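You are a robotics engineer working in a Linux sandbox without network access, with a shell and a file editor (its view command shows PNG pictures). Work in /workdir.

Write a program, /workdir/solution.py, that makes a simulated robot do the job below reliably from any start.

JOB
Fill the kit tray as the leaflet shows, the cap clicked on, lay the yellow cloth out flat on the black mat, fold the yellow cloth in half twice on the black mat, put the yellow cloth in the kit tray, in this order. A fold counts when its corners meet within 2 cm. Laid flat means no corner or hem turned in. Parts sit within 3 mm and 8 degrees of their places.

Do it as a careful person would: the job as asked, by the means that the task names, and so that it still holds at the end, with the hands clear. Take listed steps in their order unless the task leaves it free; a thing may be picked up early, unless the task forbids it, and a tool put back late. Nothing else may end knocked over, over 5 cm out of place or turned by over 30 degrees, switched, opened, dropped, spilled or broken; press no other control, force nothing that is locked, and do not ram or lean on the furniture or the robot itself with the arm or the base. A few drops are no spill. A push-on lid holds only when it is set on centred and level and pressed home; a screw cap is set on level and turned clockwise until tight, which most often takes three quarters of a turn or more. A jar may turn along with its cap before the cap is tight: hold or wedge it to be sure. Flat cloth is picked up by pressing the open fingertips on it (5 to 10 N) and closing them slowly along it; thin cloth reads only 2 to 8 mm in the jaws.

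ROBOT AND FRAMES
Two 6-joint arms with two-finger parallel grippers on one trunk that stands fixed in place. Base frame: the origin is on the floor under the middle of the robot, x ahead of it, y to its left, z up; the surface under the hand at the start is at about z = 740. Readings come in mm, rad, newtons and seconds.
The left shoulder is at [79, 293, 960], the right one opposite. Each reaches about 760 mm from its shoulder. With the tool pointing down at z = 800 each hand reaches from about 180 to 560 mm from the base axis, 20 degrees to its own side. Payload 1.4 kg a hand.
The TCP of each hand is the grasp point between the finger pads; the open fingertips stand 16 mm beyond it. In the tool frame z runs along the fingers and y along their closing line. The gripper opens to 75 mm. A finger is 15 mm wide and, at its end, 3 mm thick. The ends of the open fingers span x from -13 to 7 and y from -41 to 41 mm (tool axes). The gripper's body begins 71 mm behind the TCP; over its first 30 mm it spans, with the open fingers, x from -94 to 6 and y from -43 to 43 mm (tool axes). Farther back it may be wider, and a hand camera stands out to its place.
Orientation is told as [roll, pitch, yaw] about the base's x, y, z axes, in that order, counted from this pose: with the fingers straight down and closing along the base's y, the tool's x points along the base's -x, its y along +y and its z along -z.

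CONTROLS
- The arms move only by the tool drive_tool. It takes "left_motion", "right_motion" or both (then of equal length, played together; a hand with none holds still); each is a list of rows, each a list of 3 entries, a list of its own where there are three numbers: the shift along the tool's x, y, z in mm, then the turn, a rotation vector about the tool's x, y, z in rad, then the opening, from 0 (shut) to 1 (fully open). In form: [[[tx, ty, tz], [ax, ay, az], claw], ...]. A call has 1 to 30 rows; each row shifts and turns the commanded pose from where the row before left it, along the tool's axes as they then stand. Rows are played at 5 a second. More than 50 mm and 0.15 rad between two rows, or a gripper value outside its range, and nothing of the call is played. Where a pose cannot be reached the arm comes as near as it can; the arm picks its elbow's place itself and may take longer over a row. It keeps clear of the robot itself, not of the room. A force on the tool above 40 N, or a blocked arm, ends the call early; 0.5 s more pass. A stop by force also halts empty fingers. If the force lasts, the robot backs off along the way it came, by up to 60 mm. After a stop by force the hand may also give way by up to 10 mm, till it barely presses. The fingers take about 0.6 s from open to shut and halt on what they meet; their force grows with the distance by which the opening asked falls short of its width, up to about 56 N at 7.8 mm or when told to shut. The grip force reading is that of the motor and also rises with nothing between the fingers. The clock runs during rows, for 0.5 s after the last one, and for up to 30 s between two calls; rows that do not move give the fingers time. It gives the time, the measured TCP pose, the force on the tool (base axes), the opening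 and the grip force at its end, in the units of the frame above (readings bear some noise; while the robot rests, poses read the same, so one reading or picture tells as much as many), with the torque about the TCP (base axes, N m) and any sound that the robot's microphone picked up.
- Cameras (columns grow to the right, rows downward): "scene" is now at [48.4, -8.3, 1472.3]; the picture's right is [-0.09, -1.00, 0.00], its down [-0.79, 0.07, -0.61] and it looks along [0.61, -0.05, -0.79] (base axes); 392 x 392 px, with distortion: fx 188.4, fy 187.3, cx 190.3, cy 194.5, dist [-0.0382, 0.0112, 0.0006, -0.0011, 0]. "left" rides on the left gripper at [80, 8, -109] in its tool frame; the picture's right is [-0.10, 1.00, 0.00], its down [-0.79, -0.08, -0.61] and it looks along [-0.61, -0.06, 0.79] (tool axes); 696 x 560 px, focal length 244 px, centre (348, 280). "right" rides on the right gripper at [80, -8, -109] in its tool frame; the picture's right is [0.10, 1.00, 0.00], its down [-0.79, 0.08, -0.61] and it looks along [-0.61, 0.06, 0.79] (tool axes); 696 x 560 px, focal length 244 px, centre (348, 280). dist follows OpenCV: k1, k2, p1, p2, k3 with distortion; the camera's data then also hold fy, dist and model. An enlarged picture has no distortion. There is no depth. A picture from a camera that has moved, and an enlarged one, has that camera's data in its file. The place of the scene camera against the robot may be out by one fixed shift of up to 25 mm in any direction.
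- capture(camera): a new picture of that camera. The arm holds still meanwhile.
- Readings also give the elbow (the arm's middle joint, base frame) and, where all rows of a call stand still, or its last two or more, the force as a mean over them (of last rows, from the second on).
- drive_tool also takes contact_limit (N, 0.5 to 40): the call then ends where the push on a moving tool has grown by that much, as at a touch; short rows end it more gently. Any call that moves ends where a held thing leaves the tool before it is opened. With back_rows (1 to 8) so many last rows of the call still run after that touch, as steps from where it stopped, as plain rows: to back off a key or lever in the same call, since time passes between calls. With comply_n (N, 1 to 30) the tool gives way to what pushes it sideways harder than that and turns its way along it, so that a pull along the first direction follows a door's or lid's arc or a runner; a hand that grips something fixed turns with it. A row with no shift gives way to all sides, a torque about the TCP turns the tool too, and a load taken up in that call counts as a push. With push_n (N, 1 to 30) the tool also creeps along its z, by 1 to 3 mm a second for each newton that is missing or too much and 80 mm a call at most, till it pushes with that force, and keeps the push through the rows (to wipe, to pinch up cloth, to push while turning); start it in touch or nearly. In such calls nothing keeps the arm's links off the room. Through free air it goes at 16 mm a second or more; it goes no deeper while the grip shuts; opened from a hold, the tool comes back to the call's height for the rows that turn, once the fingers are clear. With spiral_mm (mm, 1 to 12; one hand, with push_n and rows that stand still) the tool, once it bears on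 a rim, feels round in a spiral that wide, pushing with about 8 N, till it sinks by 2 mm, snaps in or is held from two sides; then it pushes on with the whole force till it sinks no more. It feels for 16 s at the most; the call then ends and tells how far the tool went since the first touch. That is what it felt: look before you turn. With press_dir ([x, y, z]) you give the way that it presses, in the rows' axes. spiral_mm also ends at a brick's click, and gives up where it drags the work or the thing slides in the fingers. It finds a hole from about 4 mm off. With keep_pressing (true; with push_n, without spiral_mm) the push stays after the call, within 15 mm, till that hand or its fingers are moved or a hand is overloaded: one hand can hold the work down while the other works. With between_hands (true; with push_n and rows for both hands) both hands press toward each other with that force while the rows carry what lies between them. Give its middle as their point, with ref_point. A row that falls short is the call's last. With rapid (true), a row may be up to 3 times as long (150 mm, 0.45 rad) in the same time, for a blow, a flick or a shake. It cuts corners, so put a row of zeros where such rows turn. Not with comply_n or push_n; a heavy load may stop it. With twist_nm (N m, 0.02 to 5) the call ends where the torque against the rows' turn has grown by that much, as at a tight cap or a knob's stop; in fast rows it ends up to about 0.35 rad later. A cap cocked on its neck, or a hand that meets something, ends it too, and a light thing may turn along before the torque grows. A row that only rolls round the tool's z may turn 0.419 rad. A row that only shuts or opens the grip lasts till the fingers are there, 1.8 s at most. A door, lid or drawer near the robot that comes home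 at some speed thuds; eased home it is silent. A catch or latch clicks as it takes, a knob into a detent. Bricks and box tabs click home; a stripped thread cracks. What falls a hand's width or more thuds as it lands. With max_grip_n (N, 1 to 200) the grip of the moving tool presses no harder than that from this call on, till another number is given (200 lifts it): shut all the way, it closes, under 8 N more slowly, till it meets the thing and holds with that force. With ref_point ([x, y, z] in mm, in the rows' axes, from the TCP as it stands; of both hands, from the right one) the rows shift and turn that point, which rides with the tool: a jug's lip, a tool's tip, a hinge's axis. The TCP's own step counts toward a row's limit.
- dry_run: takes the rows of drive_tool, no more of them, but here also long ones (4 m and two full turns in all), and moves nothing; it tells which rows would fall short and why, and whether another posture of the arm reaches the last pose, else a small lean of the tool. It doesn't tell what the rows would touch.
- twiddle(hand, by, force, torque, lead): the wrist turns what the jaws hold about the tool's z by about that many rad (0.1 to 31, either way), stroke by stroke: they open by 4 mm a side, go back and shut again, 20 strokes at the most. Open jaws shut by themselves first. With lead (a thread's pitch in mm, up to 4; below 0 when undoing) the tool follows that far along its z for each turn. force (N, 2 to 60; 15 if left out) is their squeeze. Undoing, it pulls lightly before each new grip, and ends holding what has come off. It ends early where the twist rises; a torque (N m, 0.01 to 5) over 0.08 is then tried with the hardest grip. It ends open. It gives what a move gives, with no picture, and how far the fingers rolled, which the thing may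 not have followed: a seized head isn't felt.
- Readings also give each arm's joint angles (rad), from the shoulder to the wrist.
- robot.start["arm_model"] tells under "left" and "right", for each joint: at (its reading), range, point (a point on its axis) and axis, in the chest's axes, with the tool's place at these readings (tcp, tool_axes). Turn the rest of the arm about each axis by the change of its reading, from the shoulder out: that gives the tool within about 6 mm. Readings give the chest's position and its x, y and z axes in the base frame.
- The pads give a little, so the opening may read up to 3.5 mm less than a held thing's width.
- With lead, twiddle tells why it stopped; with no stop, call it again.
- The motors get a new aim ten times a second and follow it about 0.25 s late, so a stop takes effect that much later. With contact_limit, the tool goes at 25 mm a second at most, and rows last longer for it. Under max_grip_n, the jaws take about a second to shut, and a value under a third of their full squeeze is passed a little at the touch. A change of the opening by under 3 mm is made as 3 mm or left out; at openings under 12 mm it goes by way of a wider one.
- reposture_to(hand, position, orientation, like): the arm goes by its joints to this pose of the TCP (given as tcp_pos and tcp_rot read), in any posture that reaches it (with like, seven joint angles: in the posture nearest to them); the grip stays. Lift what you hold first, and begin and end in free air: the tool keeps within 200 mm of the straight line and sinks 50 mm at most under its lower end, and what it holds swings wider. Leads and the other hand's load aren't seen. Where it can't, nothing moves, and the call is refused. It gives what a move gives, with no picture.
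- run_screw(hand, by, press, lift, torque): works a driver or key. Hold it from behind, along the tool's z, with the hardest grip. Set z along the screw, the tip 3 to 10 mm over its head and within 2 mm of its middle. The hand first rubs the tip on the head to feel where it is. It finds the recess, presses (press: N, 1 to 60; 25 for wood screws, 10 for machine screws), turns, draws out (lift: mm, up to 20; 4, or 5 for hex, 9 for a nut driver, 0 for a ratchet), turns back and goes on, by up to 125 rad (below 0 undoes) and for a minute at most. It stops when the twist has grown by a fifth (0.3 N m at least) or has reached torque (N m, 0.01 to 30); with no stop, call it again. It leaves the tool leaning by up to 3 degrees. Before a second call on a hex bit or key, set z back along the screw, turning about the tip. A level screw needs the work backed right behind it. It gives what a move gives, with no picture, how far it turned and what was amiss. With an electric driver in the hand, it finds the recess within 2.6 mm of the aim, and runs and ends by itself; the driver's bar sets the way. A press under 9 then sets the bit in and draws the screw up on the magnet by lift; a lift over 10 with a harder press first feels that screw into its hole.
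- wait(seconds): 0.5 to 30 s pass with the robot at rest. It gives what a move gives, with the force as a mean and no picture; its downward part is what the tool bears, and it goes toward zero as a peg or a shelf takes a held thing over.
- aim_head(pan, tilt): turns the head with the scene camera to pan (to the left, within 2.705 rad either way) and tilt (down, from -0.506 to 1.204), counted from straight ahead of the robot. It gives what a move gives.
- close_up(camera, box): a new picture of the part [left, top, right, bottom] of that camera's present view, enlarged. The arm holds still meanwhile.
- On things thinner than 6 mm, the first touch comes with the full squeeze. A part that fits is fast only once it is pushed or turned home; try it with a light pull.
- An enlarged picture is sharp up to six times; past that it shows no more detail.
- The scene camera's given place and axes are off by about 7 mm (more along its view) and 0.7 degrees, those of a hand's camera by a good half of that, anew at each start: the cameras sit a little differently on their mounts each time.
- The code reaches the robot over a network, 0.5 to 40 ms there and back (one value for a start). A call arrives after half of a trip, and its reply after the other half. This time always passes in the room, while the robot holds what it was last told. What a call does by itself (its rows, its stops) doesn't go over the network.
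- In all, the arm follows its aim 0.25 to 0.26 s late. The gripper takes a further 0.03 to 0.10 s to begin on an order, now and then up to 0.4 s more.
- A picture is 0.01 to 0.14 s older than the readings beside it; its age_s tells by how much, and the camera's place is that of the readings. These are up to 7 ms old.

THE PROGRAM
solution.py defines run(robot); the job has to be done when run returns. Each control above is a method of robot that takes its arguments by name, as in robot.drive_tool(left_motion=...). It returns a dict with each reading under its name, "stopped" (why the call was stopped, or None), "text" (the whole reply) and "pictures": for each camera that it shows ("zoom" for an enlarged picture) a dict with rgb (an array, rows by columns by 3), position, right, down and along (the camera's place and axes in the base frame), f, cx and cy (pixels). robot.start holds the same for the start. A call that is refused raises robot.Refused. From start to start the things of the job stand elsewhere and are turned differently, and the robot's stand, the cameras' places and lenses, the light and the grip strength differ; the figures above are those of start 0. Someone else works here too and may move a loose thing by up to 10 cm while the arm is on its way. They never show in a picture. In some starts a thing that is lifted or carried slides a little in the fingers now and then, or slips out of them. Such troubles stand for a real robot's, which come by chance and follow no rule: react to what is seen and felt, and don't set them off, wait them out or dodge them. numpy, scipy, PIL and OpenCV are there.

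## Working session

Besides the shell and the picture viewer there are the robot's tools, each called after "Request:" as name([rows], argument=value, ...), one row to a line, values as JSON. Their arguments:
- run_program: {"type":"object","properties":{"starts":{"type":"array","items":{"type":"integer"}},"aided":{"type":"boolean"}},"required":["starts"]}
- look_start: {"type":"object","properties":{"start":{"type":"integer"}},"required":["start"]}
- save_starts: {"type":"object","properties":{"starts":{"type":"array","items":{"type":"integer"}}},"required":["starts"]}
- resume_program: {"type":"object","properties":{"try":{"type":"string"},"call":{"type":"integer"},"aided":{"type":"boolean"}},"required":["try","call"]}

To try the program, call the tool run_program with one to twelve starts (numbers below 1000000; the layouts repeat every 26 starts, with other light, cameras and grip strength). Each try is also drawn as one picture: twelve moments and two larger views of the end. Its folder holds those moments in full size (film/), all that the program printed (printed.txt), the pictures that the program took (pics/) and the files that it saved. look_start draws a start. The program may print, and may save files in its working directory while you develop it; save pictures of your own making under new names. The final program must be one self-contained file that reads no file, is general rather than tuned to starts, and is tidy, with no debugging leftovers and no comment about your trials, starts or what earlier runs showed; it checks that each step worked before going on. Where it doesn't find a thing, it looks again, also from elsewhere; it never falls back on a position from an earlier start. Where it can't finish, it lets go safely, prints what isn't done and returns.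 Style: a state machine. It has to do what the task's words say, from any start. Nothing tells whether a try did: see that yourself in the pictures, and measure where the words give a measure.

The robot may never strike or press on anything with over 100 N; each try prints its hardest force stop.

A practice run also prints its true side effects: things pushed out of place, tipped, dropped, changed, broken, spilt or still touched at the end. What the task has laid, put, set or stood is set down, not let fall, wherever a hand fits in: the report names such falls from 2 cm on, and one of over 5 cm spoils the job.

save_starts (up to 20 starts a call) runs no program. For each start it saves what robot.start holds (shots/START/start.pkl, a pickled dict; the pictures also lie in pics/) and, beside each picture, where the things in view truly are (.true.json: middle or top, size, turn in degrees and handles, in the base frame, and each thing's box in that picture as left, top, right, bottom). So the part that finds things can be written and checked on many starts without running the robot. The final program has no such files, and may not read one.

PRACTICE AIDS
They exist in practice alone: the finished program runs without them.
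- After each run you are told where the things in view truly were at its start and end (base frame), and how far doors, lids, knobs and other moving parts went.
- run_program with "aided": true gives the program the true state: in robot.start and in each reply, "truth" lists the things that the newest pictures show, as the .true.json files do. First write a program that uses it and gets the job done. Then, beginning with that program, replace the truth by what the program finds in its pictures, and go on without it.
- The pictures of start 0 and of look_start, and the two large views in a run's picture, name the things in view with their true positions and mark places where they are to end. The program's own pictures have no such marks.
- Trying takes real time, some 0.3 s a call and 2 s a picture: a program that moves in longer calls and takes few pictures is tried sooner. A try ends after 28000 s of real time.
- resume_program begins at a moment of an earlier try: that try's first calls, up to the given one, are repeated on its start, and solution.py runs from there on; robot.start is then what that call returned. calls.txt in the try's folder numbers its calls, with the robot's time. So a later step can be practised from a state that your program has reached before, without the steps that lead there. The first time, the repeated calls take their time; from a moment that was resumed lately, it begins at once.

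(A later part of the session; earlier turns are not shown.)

```bash
cd /workdir; for d in runs/170_* runs/169_*; do echo $d; grep -h "^   in \-\?[0-9]\|pressed" $d/log.txt | awk '{printf "%s %s %s; ", $1, $2, ($1=="pressed"?$3:"")}'; echo; done; cat src/20_arm.py | sed -n 1,140p
```

```text
runs/170_start28
in 1.8 ; in -0.5 ; pressed 6 -1.8; pressed 10 -3.8; in -0.2 ; in -1.1 ; 
runs/170_start34

runs/170_start39
in -1.8 ; in 1.1 ; pressed 6 -1.4; in 3.4 ; pressed 3 -0.9; in 2.9 ; pressed 3 0.6; 
runs/170_start41
in -0.7 ; in 2.7 ; pressed 6 1.3; pressed 10 -0.6; in 0.2 ; in 2.3 ; 
runs/170_start51
in -2.4 ; in 0.6 ; pressed 6 -2.7; in 17.2 ; pressed 3 18.8; pressed 6 17.0; in 14.5 ; pressed 3 15.0; pressed 6 14.1; 
runs/170_start56
in -0.9 ; in 0.0 ; pressed 6 -2.0; pressed 10 -4.0; in 1.6 ; in -0.1 ; 
runs/170_start59
in 0.8 ; in -0.0 ; pressed 6 -3.0; pressed 10 -4.8; in 0.8 ; in 1.5 ; 
runs/170_start98
in 1.1 ; in 0.2 ; pressed 6 -1.8; pressed 10 -3.9; in 7.6 ; pressed 3 6.0; pressed 6 2.8; in 0.5 ; 
runs/169_start43


# ---------------------------------------------------------------- one arm

class Arm:
    """An arm's kinematics, with the errors of its readings as they are learnt from pictures."""

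    # Joint offsets, give of the joints under the hand's weight, the arm's mount, the camera's mount.
    USUAL = np.r_[np.zeros(6), 0, 0.02, 0.03, 0.11, 0.11, 0, np.zeros(12)]
    SPREAD = np.r_[0.015, 0.015, 0.025, 0.05, 0.03, 0.07, 1e-4, 0.015, 0.02, 0.04, 0.05, 0.03,
                   20, 20, 8, 0.015, 0.02, 0.02, 5, 4, 5, 0.008, 0.008, 0.008]
    PLAY = np.r_[[0.8] * 3, [0.002] * 3]
    STIFFNESS = np.array([80, 80, 80, 20, 20, 20]) * 1000.0
    # Balls (x, y, z, radius in the tool's axes) that cover the hand behind its fingertips, and its camera.
    HAND = np.array([[-20, -20, -45, 26], [-20, 20, -45, 26], [-18, -24, -88, 30], [-18, 24, -88, 30],
                     [-68, -24, -88, 30], [-68, 24, -88, 30], [-44, 0, -130, 38], [-44, 0, -170, 38], [-44, 0, -225, 40],
                     [10, 0, -135, 16], [45, 0, -125, 16], [84, 0, -114, 21]], float)
    FINGER = np.array([[-9, 2, 10, 7], [1, 2, 10, 7], [-16, 4, -8, 9], [-1, 4, -8, 9], [-25, 6, -28, 11], [-4, 6, -28, 11],
                       [-34, 9, -50, 15], [-8, 9, -50, 15]], float)

    def __init__(self, name, start):
        model = start["arm_model"][name]
        self.name, self.side = name, 1 if name == "left" else -1
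        self.joints = [i for i, axis in enumerate(model["axis"]) if any(axis)]
        chest = np.array(start["chest position"], float)
        self.axis = unit(np.array(model["axis"])[self.joints])
        self.point = np.array(model["point"])[self.joints] + chest
        self.home = np.array(model["at"])[self.joints]
        self.limits = np.array(model["range"])[self.joints]
        self.rest = (np.array(model["tcp"]) + chest, Rotation.from_matrix(np.array(model["tool_axes"]).T).as_matrix())
        self.base = self.point[0, :2]
        self.measure_links()
        self.error = self.USUAL.copy()
        self.doubt = np.diag(self.SPREAD ** 2)
        self.sightings, self.tip_rays = [], None
        self.q = self.home.copy()
        self.update(start)
        self.lens = View(start["pictures"][name])
        position, axes = self.reading
        self.mount = (axes.T @ (self.lens.position - position), axes.T @ self.lens.axes)
        self.friction = np.array([3.0, 11.0, 7.0, 5.0, 6.0, 4.0]) / 1000
        self.claw = self.gap / FULL_GAP
        self.load = np.empty((0, 4))
        self.rest_here()

    def rest_here(self):
        """Go on from where the hand is; the robot's own commanded pose is then known only roughly."""
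        self.aim, self.lead = self.q.copy(), np.zeros(6)
        self.command, self.in_step = self.reading, False

    def relax(self):
        """Aim at where the joints are, so that the hand presses on nothing."""
        self.aim, self.lead = self.q.copy(), np.zeros(6)

    def nudge(self, turns):
        """Lead the joints that are to turn a little further than before, until they slip."""
        senses = np.sign(turns)
        strain = np.maximum(senses * (self.aim + self.lead - self.q) + 0.0015, 0.6 * self.friction + 0.6 * np.abs(turns))
        self.aim = np.where(senses, self.q + turns, self.aim)
        self.lead = np.where(senses, senses * strain - turns, self.lead)

    def row_to(self, q, claw):
        """The next row for drive_tool; it leads each moving joint by as much as its friction holds it back."""
        moved = q - self.aim
        self.lead = self.lead + np.minimum(np.abs(moved) / 0.004, 1) * (self.friction * np.sign(moved) - self.lead)
        self.aim, self.claw = q, float(np.clip(claw, 0, 1))
        step = twist_between(self.command, self.chain(np.clip(q + self.lead, *self.limits.T))[:2])
        step = step / max(1, norm(step[:3]) / 48, norm(step[3:]) / 0.145)
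        axes, self.command = self.command[1], shifted(self.command, step)
        return [(step[:3] @ axes).tolist(), (step[3:] @ axes).tolist(), self.claw]

    def give(self, q, force):
        """How far the joints' aims must lie beyond a touch at q for the hand to push with this force."""
        position, _, axes, points = self.true_chain(q)
        return np.cross(axes, position - points) @ force / self.STIFFNESS

    def measure_links(self):
        position, tool = self.rest
        wrist = self.point[5] + self.axis[5] * ((self.point[4] - self.point[5]) @ self.axis[5])
        self.wrist = (wrist - position) @ tool
        self.lengths = norm(np.diff(np.vstack([self.point[1:4], wrist]), axis=0))
        self.home_angles = self.link_angles(position, tool)[0]
        nudged = [self.link_angles(*self.chain(q)[:2])[0] for q in self.home + 0.05 * np.eye(6)]
        self.senses = np.sign(np.diag(wrap(nudged - self.home_angles)))

    def update(self, reply):
        name = self.name
        axes = Rotation.from_euler("xyz", reply[name + "_tcp_rot"]).as_matrix() @ TOOL_DOWN
        self.reading = (np.array(reply[name + "_tcp_pos"], float), axes)
        self.q = self.solve(self.reading, np.array(reply[name + "_joint angles"])[self.joints], self.chain)[0]
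        self.gap = float(reply[name + "_finger_gap"])
        self.force = np.array(reply[name + "_contact_force"], float)

    def chain(self, q):
        """TCP, tool axes, joint axes and joint points as the robot itself reckons them."""
        turn, shift = np.eye(3), np.zeros(3)
        axes, points = np.empty((6, 3)), np.empty((6, 3))
        for i, angle in enumerate(q - self.home):
            axes[i], points[i] = turn @ self.axis[i], turn @ self.point[i] + shift
            turn = turn @ rot(self.axis[i] * angle)
            shift = points[i] - turn @ self.point[i]
        return turn @ self.rest[0] + shift, turn @ self.rest[1], axes, points

    def levers(self, q):
        position, tool, axes, points = self.chain(q)
        arms = (position + tool @ [-25, 0, -130] - points) / 1000
        return axes[:, 1] * arms[:, 0] - axes[:, 0] * arms[:, 1]

    def true_chain(self, q):
        """The same in the world, where they truly are."""
        e = self.error
        position, tool, axes, points = self.chain(q + e[:6] + e[6:12] * self.levers(q))
        turn, pivot = rot(e[15:18]), self.point[0]
        return (turn @ (position - pivot) + pivot + e[12:15], turn @ tool, axes @ turn.T,
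                (points - pivot) @ turn.T + pivot + e[12:15])

    def solve(self, pose, q, chain):
        """Joint angles near q for a pose, and whether they reach it."""
        weight = np.array([1, 1, 1, 200, 200, 200.0])
        for _ in range(25):
            position, tool, axes, points = chain(q)
            miss = twist_between((position, tool), pose) * weight
            if np.abs(miss).max() < 0.05:
                return q, True
            slope = np.vstack([np.cross(axes, position - points).T, axes.T]) * weight[:, None]
            step = np.linalg.solve(slope.T @ slope + 20 * np.eye(6), slope.T @ miss)
            moved = np.clip(q + step / max(1, np.abs(step).max() / 0.5), *self.limits.T)
            if np.abs(moved - q).max() < 2e-4:
                return moved, np.abs(miss).max() < 0.3
            q = moved
        return q, False

    def link_angles(self, position, tool):
        """The angles that the links make for any number of poses, and whether the arm is long enough."""
        wrist = position + tool @ self.wrist - self.point[0]
        azimuth = np.arctan2(wrist[..., 1], wrist[..., 0])
        out = np.stack([np.cos(azimuth), np.sin(azimuth), 0 * azimuth], -1)
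        across = np.cross(UP, out)
        fingers = tool[..., 2]
        bend = np.sum(fingers * across, -1)
        hand = unit(fingers - bend[..., None] * across)grep: warning: stray \ before -
grep: warning: stray \ before -
grep: warning: stray \ before -
grep: warning: stray \ before -
grep: warning: stray \ before -
grep: warning: stray \ before -
grep: warning: stray \ before -
grep: warning: stray \ before -
grep: warning: stray \ before -
```

```bash
cd /workdir; ls runs/170_start51 | head -30; ls runs/170_start51/film runs/170_start51/pics | head -120 | tr '\n' ' '; grep -n "drive_tool\|close_up" runs/170_start51/spy.txt | sed -n 150,235p | cut -c1-200
```

```text
calls.txt
film
film.png
log.txt
pics
printed.txt
solution.py
spy.txt
runs/170_start51/film: 00_0s.png 01_16s.png 02_43s.png 03_86s.png 04_115s.png 05_145s.png 06_184s.png 07_229s.png 08_289s.png 09_408s.png 10_512s.png 11_631s.png  runs/170_start51/pics: 000_left.json 000_left.png 000_right.json 000_right.png 000_scene.json 000_scene.png 006_scene.json 006_scene.png 007_zoom.json 007_zoom.png 009_scene.json 009_scene.png 010_zoom.json 010_zoom.png 012_zoom.json 012_zoom.png 015_left.json 015_left.png 017_left.json 017_left.png 019_left.json 019_left.png 022_left.json 022_left.png 024_left.json 024_left.png 027_left.json 027_left.png 029_left.json 029_left.png 033_zoom.json 033_zoom.png 036_zoom.json 036_zoom.png 038_right.json 038_right.png 041_right.json 041_right.png 043_right.json 043_right.png 045_right.json 045_right.png 048_right.json 048_right.png 050_right.json 050_right.png 052_right.json 052_right.png 056_zoom.json 056_zoom.png 057_zoom.json 057_zoom.png 058_zoom.json 058_zoom.png 059_zoom.json 059_zoom.png 060_zoom.json 060_zoom.png 061_zoom.json 061_zoom.png 062_zoom.json 062_zoom.png 063_zoom.json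 063_zoom.png 064_zoom.json 064_zoom.png 068_zoom.json 068_zoom.png 075_zoom.json 075_zoom.png 076_zoom.json 076_zoom.png 078_zoom.json 078_zoom.png 099_zoom.json 099_zoom.png 100_zoom.json 100_zoom.png 101_zoom.json 101_zoom.png 102_zoom.json 102_zoom.png 103_zoom.json 103_zoom.png 104_zoom.json 104_zoom.png 105_zoom.json 105_zoom.png 106_zoom.json 106_zoom.png 110_zoom.json 110_zoom.png 117_zoom.json 117_zoom.png 118_zoom.json 118_zoom.png 120_zoom.json 120_zoom.png 145_zoom.json 145_zoom.png 146_zoom.json 146_zoom.png 147_zoom.json 147_zoom.png 148_zoom.json 170:170 200.8 drive_tool {'right_motion': 1}   [[572.5, -135.9, 829.3], 24.8, [-0.2, 1.2, -0.6]]
171:171 201.6 drive_tool {'right_motion': 1}   [[572.2, -134.9, 829.1], 24.8, [-5.2, -1.9, -0.3]]
172:172 202.3 drive_tool {'right_motion': 1}   [[572.3, -134.8, 829.1], 24.8, [-4.5, -1.2, -0.6]]
173:173 203.0 drive_tool {'right_motion': 1}   [[574.0, -135.6, 829.7], 24.8, [4.2, 1.4, 0.4]]
174:174 203.7 drive_tool {'right_motion': 1}   [[573.5, -133.8, 829.3], 24.8, [1.1, -0.2, 0.4]]
175:175 204.5 drive_tool {'right_motion': 1}   [[573.9, -135.5, 829.5], 24.8, [-2.4, -0.6, -0.8]]
176:176 205.2 drive_tool {'right_motion': 1}   [[573.4, -134.1, 829.6], 24.8, [0.3, -0.5, 1.4]]
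177:177 205.9 drive_tool {'right_motion': 1}   [[574.0, -135.5, 829.4], 24.8, [0.0, -0.1, 0.0]]
178:178 206.7 drive_tool {'right_motion': 1}   [[573.6, -134.3, 829.7], 24.8, [-0.4, -0.1, 0.3]]
179:179 207.8 drive_tool {'right_motion': 3}   [[572.8, -134.4, 825.1], 24.8, [-7.2, -2.7, 0.6]]
180:180 208.5 drive_tool {'right_motion': 1}   [[571.7, -135.0, 820.3], 24.8, [-3.1, -0.5, 1.6]]
181:181 210.1 drive_tool {'right_motion': 5}   [[575.3, -134.0, 817.6], 24.8, [0.9, -0.6, 6.8]]
182:182 211.2 drive_tool {'right_motion': 3}   [[574.8, -134.0, 818.1], 24.8, [-4.2, -1.3, 2.7]]
183:183 212.3 drive_tool {'right_motion': 3}   [[575.0, -135.1, 817.2], 24.8, [5.7, 2.0, 7.6]]
184:184 213.1 drive_tool {'right_motion': 1}   [[575.5, -135.1, 819.5], 24.8, [6.0, 2.2, 2.5]]
185:185 214.6 drive_tool {'right_motion': 4, 'max_grip_n': 200}   [[573.8, -135.4, 817.1], 45.9, [3.8, 0.9, 0.7]]
186:186 216.3 drive_tool {'right_motion': 6}   [[548.2, -143.7, 881.0], 45.9, [8.8, 2.9, 0.7]]
187:187 222.6 drive_tool {'left_motion': 27, 'right_motion': 27}   [[147.9, 500.8, 1007.5], 75.1, [0.0, 0.0, -0.2], [150.6, -503.7, 1009.6], 45.9, [2.2, 0.4, 0.7]]
188:188 None close_up {'camera': 'scene', 'box': [142, 146, 208, 211]}   []
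189:189 None close_up {'camera': 'scene', 'box': [69, 97, 287, 316]}   []
190:190 223.4 drive_tool {'right_motion': 1}   [[149.9, -503.3, 1009.5], 45.9, [1.5, -0.9, 1.8]]
191:191 229.2 drive_tool {'left_motion': 26}   [[594.6, 126.9, 820.3], 30.3, [-6.6, 1.0, 2.3]]
192:192 None close_up {'camera': 'left', 'box': [0, 139, 276, 361]}   []
193:193 235.1 drive_tool {'left_motion': 26, 'right_motion': 26}   [[152.3, 503.9, 1007.6], 30.3, [3.3, 2.4, 1.7], [150.6, -503.3, 1005.9], 45.9, [0.2, 0.4, -0.3]]
194:194 235.8 drive_tool {'left_motion': 1, 'right_motion': 1}   [[152.2, 503.8, 1007.5], 30.3, [1.2, 0.3, 1.3], [150.6, -503.3, 1005.9], 45.9, [0.2, 0.7, -0.1]]
195:195 None close_up {'camera': 'scene', 'box': [142, 146, 208, 211]}   []
196:196 None close_up {'camera': 'scene', 'box': [69, 97, 287, 316]}   []
197:197 236.6 drive_tool {'right_motion': 1}   [[150.6, -503.3, 1005.9], 45.9, [0.1, 1.3, 1.2]]
198:198 242.4 drive_tool {'left_motion': 26}   [[592.8, 124.4, 818.9], 30.3, [-0.5, 0.4, 0.0]]
199:199 None close_up {'camera': 'left', 'box': [0, 143, 270, 361]}   []
200:200 248.3 drive_tool {'left_motion': 26, 'right_motion': 26}   [[151.0, 504.5, 1007.8], 30.3, [2.1, 2.9, 0.9], [151.2, -502.2, 1006.2], 45.9, [-0.3, 1.3, -3.0]]
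201:201 249.0 drive_tool {'left_motion': 1, 'right_motion': 1}   [[150.9, 504.5, 1007.7], 30.3, [0.9, 1.9, 0.0], [151.2, -502.2, 1006.2], 45.9, [-1.1, 1.2, -1.2]]
202:202 None close_up {'camera': 'scene', 'box': [142, 146, 208, 211]}   []
203:203 None close_up {'camera': 'scene', 'box': [69, 97, 287, 316]}   []
204:204 249.8 drive_tool {'right_motion': 1}   [[151.3, -502.3, 1006.2], 45.9, [-1.5, 1.0, -1.4]]
205:205 255.6 drive_tool {'left_motion': 26}   [[591.4, 126.1, 818.2], 30.3, [-2.3, 0.1, 1.2]]
206:206 None close_up {'camera': 'left', 'box': [0, 145, 267, 360]}   []
207:207 261.5 drive_tool {'left_motion': 26, 'right_motion': 26}   [[150.5, 503.4, 1007.4], 30.3, [2.6, 3.2, 2.3], [151.0, -503.1, 1006.8], 45.9, [0.0, 1.1, -1.8]]
208:208 262.2 drive_tool {'left_motion': 1, 'right_motion': 1}   [[150.5, 503.3, 1007.3], 30.3, [2.2, 2.2, 0.3], [151.0, -503.2, 1006.8], 45.9, [-0.4, 1.4, -1.0]]
209:209 None close_up {'camera': 'scene', 'box': [142, 146, 208, 211]}   []
210:210 None close_up {'camera': 'scene', 'box': [69, 97, 287, 316]}   []
211:211 263.1 drive_tool {'right_motion': 1}   [[151.0, -503.2, 1006.8], 45.9, [0.7, 0.9, -1.0]]
212:212 268.9 drive_tool {'left_motion': 26}   [[591.8, 129.0, 815.9], 30.3, [-5.1, 1.5, 1.6]]
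213:213 None close_up {'camera': 'left', 'box': [0, 150, 265, 363]}   []
214:214 274.7 drive_tool {'left_motion': 26, 'right_motion': 26}   [[151.8, 502.7, 1007.5], 30.3, [2.0, 2.9, 2.4], [151.7, -502.9, 1007.1], 45.9, [-0.6, 1.1, -1.4]]
215:215 275.4 drive_tool {'left_motion': 1, 'right_motion': 1}   [[151.8, 502.7, 1007.5], 30.3, [1.2, 3.0, 1.6], [151.7, -502.9, 1007.1], 45.9, [-0.6, 0.9, -1.8]]
216:216 None close_up {'camera': 'scene', 'box': [142, 146, 208, 211]}   []
217:217 None close_up {'camera': 'scene', 'box': [69, 97, 287, 316]}   []
218:218 276.3 drive_tool {'right_motion': 1}   [[151.7, -502.9, 1007.2], 45.9, [-0.1, 1.4, -1.4]]
219:219 282.1 drive_tool {'left_motion': 26}   [[593.4, 126.3, 816.4], 30.3, [-6.1, 1.5, 0.9]]
220:220 None close_up {'camera': 'left', 'box': [0, 148, 269, 364]}   []
221:221 287.9 drive_tool {'left_motion': 26, 'right_motion': 26}   [[150.8, 501.3, 1006.9], 30.3, [0.1, 0.7, 0.5], [151.6, -503.1, 1007.3], 45.9, [0.1, -0.2, -0.1]]
222:222 288.6 drive_tool {'left_motion': 1, 'right_motion': 1}   [[150.8, 501.3, 1006.9], 30.3, [1.5, 1.1, 1.0], [151.6, -503.2, 1007.3], 45.9, [0.0, -0.4, -0.1]]
223:223 None close_up {'camera': 'scene', 'box': [142, 146, 208, 211]}   []
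224:224 None close_up {'camera': 'scene', 'box': [69, 97, 287, 316]}   []
225:225 289.5 drive_tool {'right_motion': 1}   [[151.6, -503.2, 1007.3], 45.9, [0.4, -1.0, -0.8]]
226:226 295.3 drive_tool {'left_motion': 26}   [[593.5, 124.5, 819.3], 30.3, [-0.6, 0.3, 0.0]]
227:227 None close_up {'camera': 'left', 'box': [0, 141, 272, 360]}   []
228:228 301.1 drive_tool {'left_motion': 26, 'right_motion': 26}   [[149.8, 502.8, 1007.9], 30.3, [2.6, 2.5, 2.0], [151.5, -503.1, 1007.3], 45.9, [0.1, -0.8, -0.6]]
229:229 301.9 drive_tool {'left_motion': 1, 'right_motion': 1}   [[149.8, 502.8, 1007.9], 30.3, [1.6, 1.0, 1.0], [151.5, -503.1, 1007.3], 45.9, [0.4, -0.7, 1.2]]
230:230 None close_up {'camera': 'scene', 'box': [142, 146, 208, 211]}   []
231:231 None close_up {'camera': 'scene', 'box': [69, 97, 287, 316]}   []
232:232 302.7 drive_tool {'right_motion': 1}   [[151.5, -503.1, 1007.3], 45.9, [-0.4, 0.1, 0.3]]
233:233 308.5 drive_tool {'left_motion': 26}   [[592.8, 126.6, 819.9], 30.3, [-5.2, 1.9, 1.7]]
234:234 None close_up {'camera': 'left', 'box': [0, 143, 269, 360]}   []
235:235 314.3 drive_tool {'left_motion': 26, 'right_motion': 26}   [[151.2, 502.8, 1005.5], 30.3, [0.7, 2.0, 0.2], [151.4, -503.0, 1007.2], 45.9, [0.4, -0.8, -0.6]]
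236:236 315.1 drive_tool {'left_motion': 1, 'right_motion': 1}   [[151.1, 502.8, 1005.5], 30.3, [0.9, 2.3, 0.9], [151.4, -503.0, 1007.2], 45.9, [0.5, -1.3, 0.5]]
237:237 None close_up {'camera': 'scene', 'box': [142, 146, 208, 211]}   []
238:238 None close_up {'camera': 'scene', 'box': [69, 97, 287, 316]}   []
239:239 315.9 drive_tool {'right_motion': 1}   [[151.4, -503.0, 1007.2], 45.9, [0.2, 0.4, 0.0]]
240:240 321.7 drive_tool {'left_motion': 26}   [[592.6, 127.5, 817.3], 30.3, [-1.5, 1.0, 0.9]]
241:241 None close_up {'camera': 'left', 'box': [0, 147, 266, 362]}   []
242:242 327.5 drive_tool {'left_motion': 26, 'right_motion': 26}   [[150.8, 502.2, 1007.1], 30.3, [-1.5, -2.8, -1.8], [151.2, -503.1, 1007.3], 45.9, [0.3, -0.3, -0.3]]
243:243 328.3 drive_tool {'left_motion': 1, 'right_motion': 1}   [[149.9, 501.7, 1007.1], 30.3, [1.0, 0.2, -0.3], [151.2, -503.2, 1007.3], 45.9, [0.6, 1.5, -0.4]]
244:244 None close_up {'camera': 'scene', 'box': [142, 146, 208, 211]}   []
245:245 None close_up {'camera': 'scene', 'box': [69, 97, 287, 316]}   []
246:246 329.1 drive_tool {'right_motion': 1}   [[151.1, -503.2, 1007.3], 45.9, [-0.4, 0.5, -1.5]]
247:247 334.9 drive_tool {'left_motion': 26}   [[593.0, 129.3, 815.7], 30.3, [-3.8, 2.1, 0.9]]
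248:248 None close_up {'camera': 'left', 'box': [0, 150, 266, 364]}   []
249:249 340.8 drive_tool {'left_motion': 26, 'right_motion': 26}   [[150.9, 503.2, 1006.3], 30.3, [0.3, -1.7, -2.9], [151.0, -502.8, 1007.4], 45.9, [-0.2, 0.7, -0.8]]
250:250 341.5 drive_tool {'left_motion': 1, 'right_motion': 1}   [[150.8, 502.8, 1006.3], 30.3, [0.6, -0.2, -0.5], [151.0, -502.8, 1007.4], 45.9, [-0.9, 1.0, -0.8]]
251:251 None close_up {'camera': 'scene', 'box': [142, 146, 208, 211]}   []
252:252 None close_up {'camera': 'scene', 'box': [69, 97, 287, 316]}   []
253:253 342.3 drive_tool {'right_motion': 1}   [[151.0, -502.8, 1007.4], 45.9, [-0.8, 0.5, -0.7]]
254:254 348.1 drive_tool {'left_motion': 26}   [[591.3, 126.1, 817.8], 30.3, [-6.2, 2.9, 1.3]]
255:255 None close_up {'camera': 'left', 'box': [0, 146, 266, 360]}   []
```

```bash
cd /workdir; ls runs/170_start51/pics/*.png | sed -n 48,62p | xargs -n1 basename | tr '\n' ' '; python3 -c "
import cv2,glob,numpy as np
fs=sorted(glob.glob('runs/170_start51/pics/*.png'))
sel=[f for f in fs if any(k in f for k in ('/165','/166','/167','/168','/188','/192'))]
print(sel)
ims=[cv2.resize(cv2.imread(f),(480,400)) for f in sel[-4:]]
cv2.imwrite('view/a.png',np.vstack([np.hstack(ims[:2]),np.hstack(ims[2:4])]))"
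```

```text
118_zoom.png 120_zoom.png 145_zoom.png 146_zoom.png 147_zoom.png 148_zoom.png 149_zoom.png 150_zoom.png 154_zoom.png 161_zoom.png 162_zoom.png 164_zoom.png 178_zoom.png 179_zoom.png 180_zoom.png ['runs/170_start51/pics/192_zoom.png']Traceback (most recent call last):
  File "<string>", line 7, in <module>
    cv2.imwrite('view/a.png',np.vstack([np.hstack(ims[:2]),np.hstack(ims[2:4])]))
                                                           ~~~~~~~~~^^^^^^^^^^
    return _nx.concatenate(arrs, 1, dtype=dtype, casting=casting)
           ~~~~~~~~~~~~~~~^^^^^^^^^^^^^^^^^^^^^^^^^^^^^^^^^^^^^^^
ValueError: need at least one array to concatenate
```

View /workdir/view/a.png

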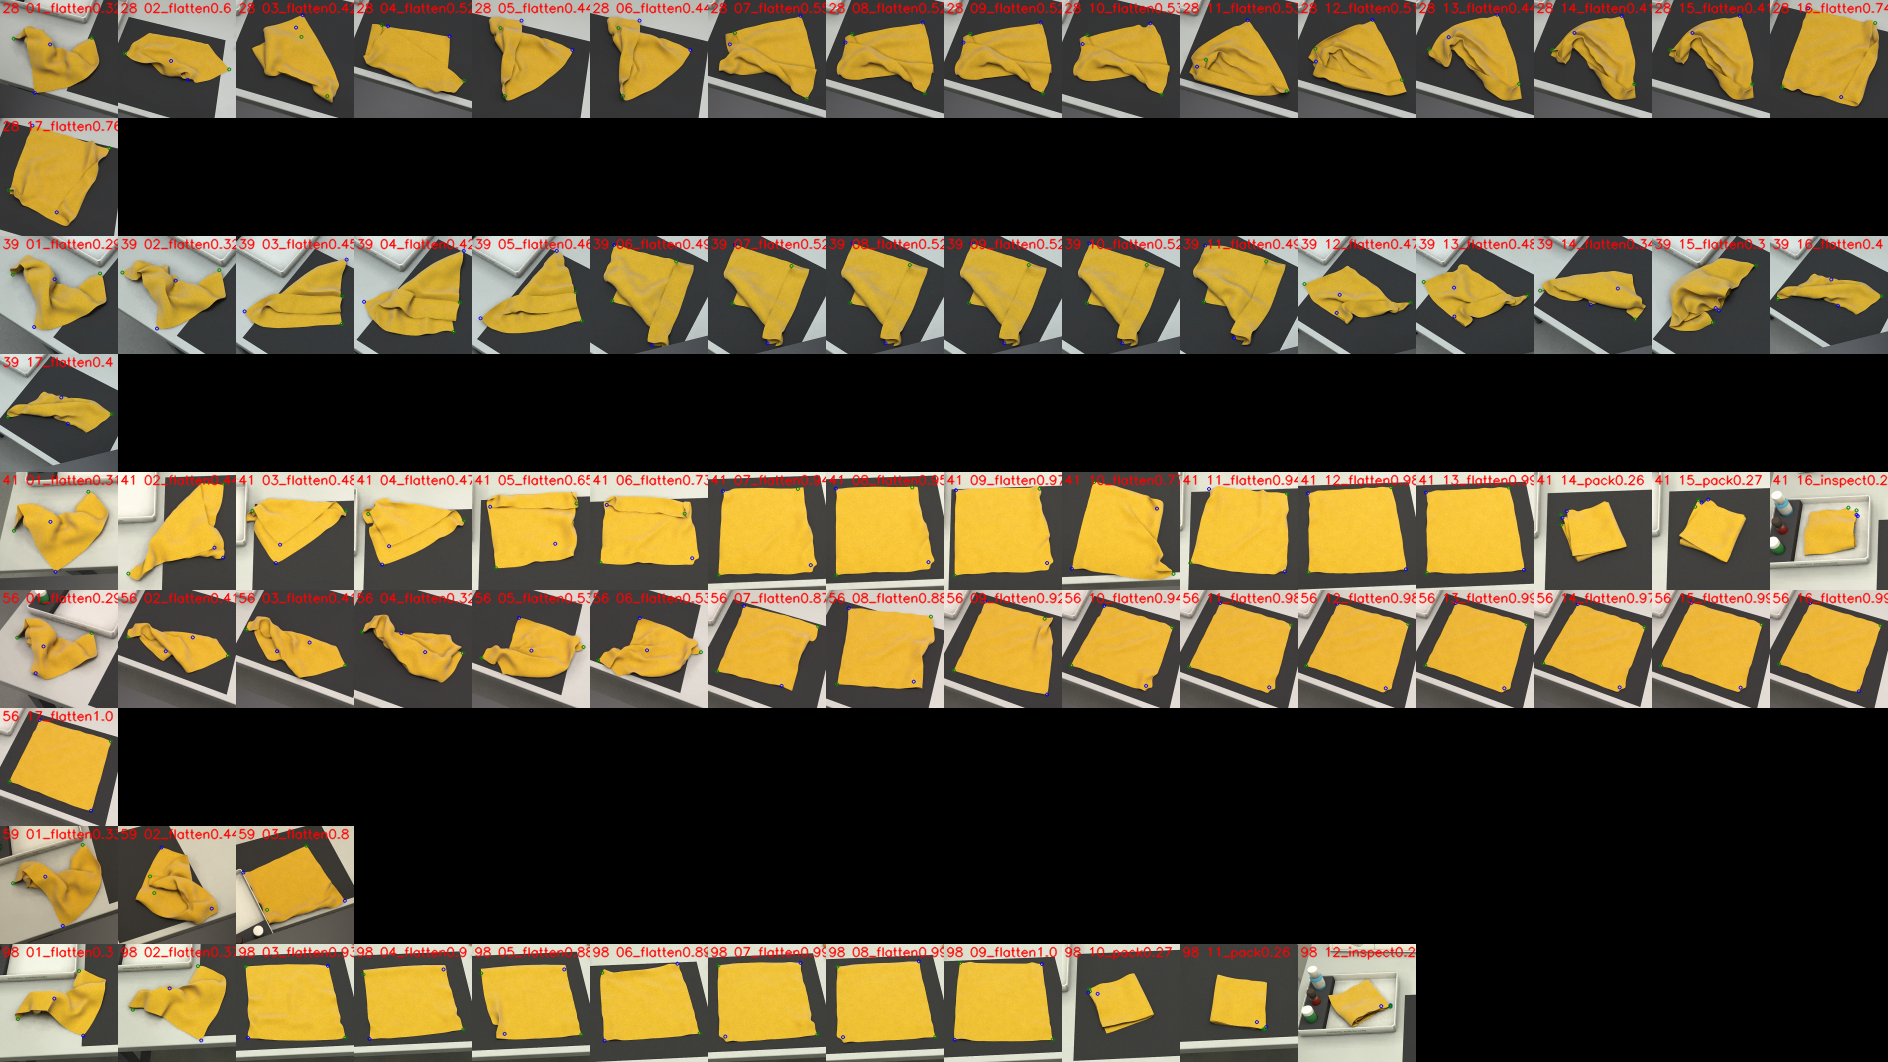

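```bash
cd /workdir; ls runs/170_start51/pics/*.png | sed -n 60,80p | xargs -n1 basename | tr '\n' ' '; python3 -c "
import cv2,glob,numpy as np
fs=sorted(glob.glob('runs/170_start51/pics/*.png'))
sel=[f for f in fs if 180<int(f.split('/')[-1][:3])<240]
sel=sel[-9:][:8]; print(sel)
ims=[cv2.resize(cv2.imread(f),(400,340)) for f in sel]
cv2.imwrite('view/a.png',np.vstack([np.hstack(ims[:4]),np.hstack(ims[4:8])]))"
```

```text
178_zoom.png 179_zoom.png 180_zoom.png 181_zoom.png 184_zoom.png 191_zoom.png 192_zoom.png 194_zoom.png 215_zoom.png 216_zoom.png 220_zoom.png 223_zoom.png 224_zoom.png 228_zoom.png 231_zoom.png 232_zoom.png 236_zoom.png 239_zoom.png 240_zoom.png 243_zoom.png 247_zoom.png ['runs/170_start51/pics/216_zoom.png', 'runs/170_start51/pics/220_zoom.png', 'runs/170_start51/pics/223_zoom.png', 'runs/170_start51/pics/224_zoom.png', 'runs/170_start51/pics/228_zoom.png', 'runs/170_start51/pics/231_zoom.png', 'runs/170_start51/pics/232_zoom.png', 'runs/170_start51/pics/236_zoom.png']
```

View /workdir/view/a.png

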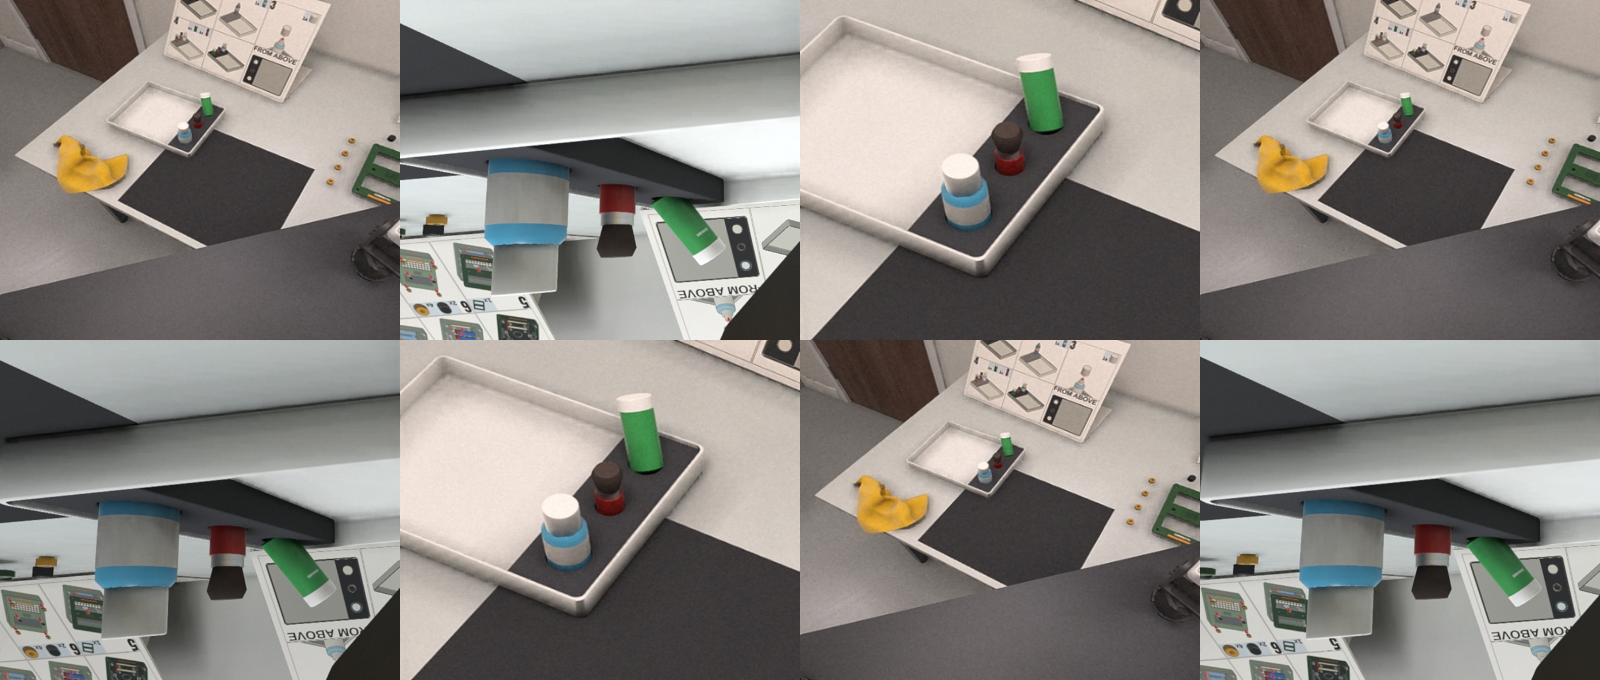

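```bash
cd /workdir; cat runs/*/log.txt 2>/dev/null | grep "^TROUBLE" | sed 's/[-0-9.]\+/N/g; s/\[.*\]/[]/' | cut -c1-90 | sort | uniq -c | sort -rn | head -20; grep -il "left the tool\|slipp\|leaves the\|thud" runs/*/spy.txt | tr '\n' ' '; grep -ih "left the tool\|slipp\|leaves the\|thud" runs/*/spy.txt | sed 's/.*} //' | cut -c1-110 | sed 's/[-0-9.]\+/N/g' | sort | uniq -c | sort -rn | head
```

```text
     65 TROUBLE the tray or the cloth is not in view
     31 TROUBLE the tray did not follow the hand
     31 TROUBLE the cap is not in view
     30 TROUBLE no hand can take a part where it has to go
     23 TROUBLE the cloth was not held by both corners
     19 TROUBLE the cap was not picked up
      7 TROUBLE a hand was stopped on its way: None
      6 TROUBLE the right hand cannot reach []
      5 TROUBLE the second fold did not take both layers
      4 TROUBLE the left hand cannot reach []
      2 TROUBLE the cloth is not in view
      2 TROUBLE the cap did not get to its place
      1 TROUBLE the cloth cannot be carried to []
      1 TROUBLE a hand was stopped: None
      1 TROUBLE a hand was stopped on its way: stopped in row N (right hand): the force on the too
runs/028_start1/spy.txt runs/028_start22/spy.txt runs/029_start14/spy.txt runs/033_start14/spy.txt runs/043_start14/spy.txt runs/049_start14/spy.txt runs/118_start14/spy.txt runs/135_start52/spy.txt runs/138_start55/spy.txt runs/157_start43/spy.txt runs/170_start28/spy.txt runs/170_start41/spy.txt runs/170_start98/spy.txt       6 stopped in row N (left hand): the held thing left the tool; the commanded pose is now the measured one stopped
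      5 stopped in row N (left hand): the held thing left the tool; the commanded pose is now the measured one left jo
      4 stopped in row N (right hand): the held thing left the tool; the commanded pose is now the measured one right 
      2 stopped in row N (right hand): the held thing left the tool; the commanded pose is now the measured one stoppe
      1 stopped in row N (right hand): the held thing left the tool; the commanded pose is now the measured one stops 
      1  left joints allow a turn about the tool's z of: [N, N] | heard: thud [[N, N, N], N, [
```

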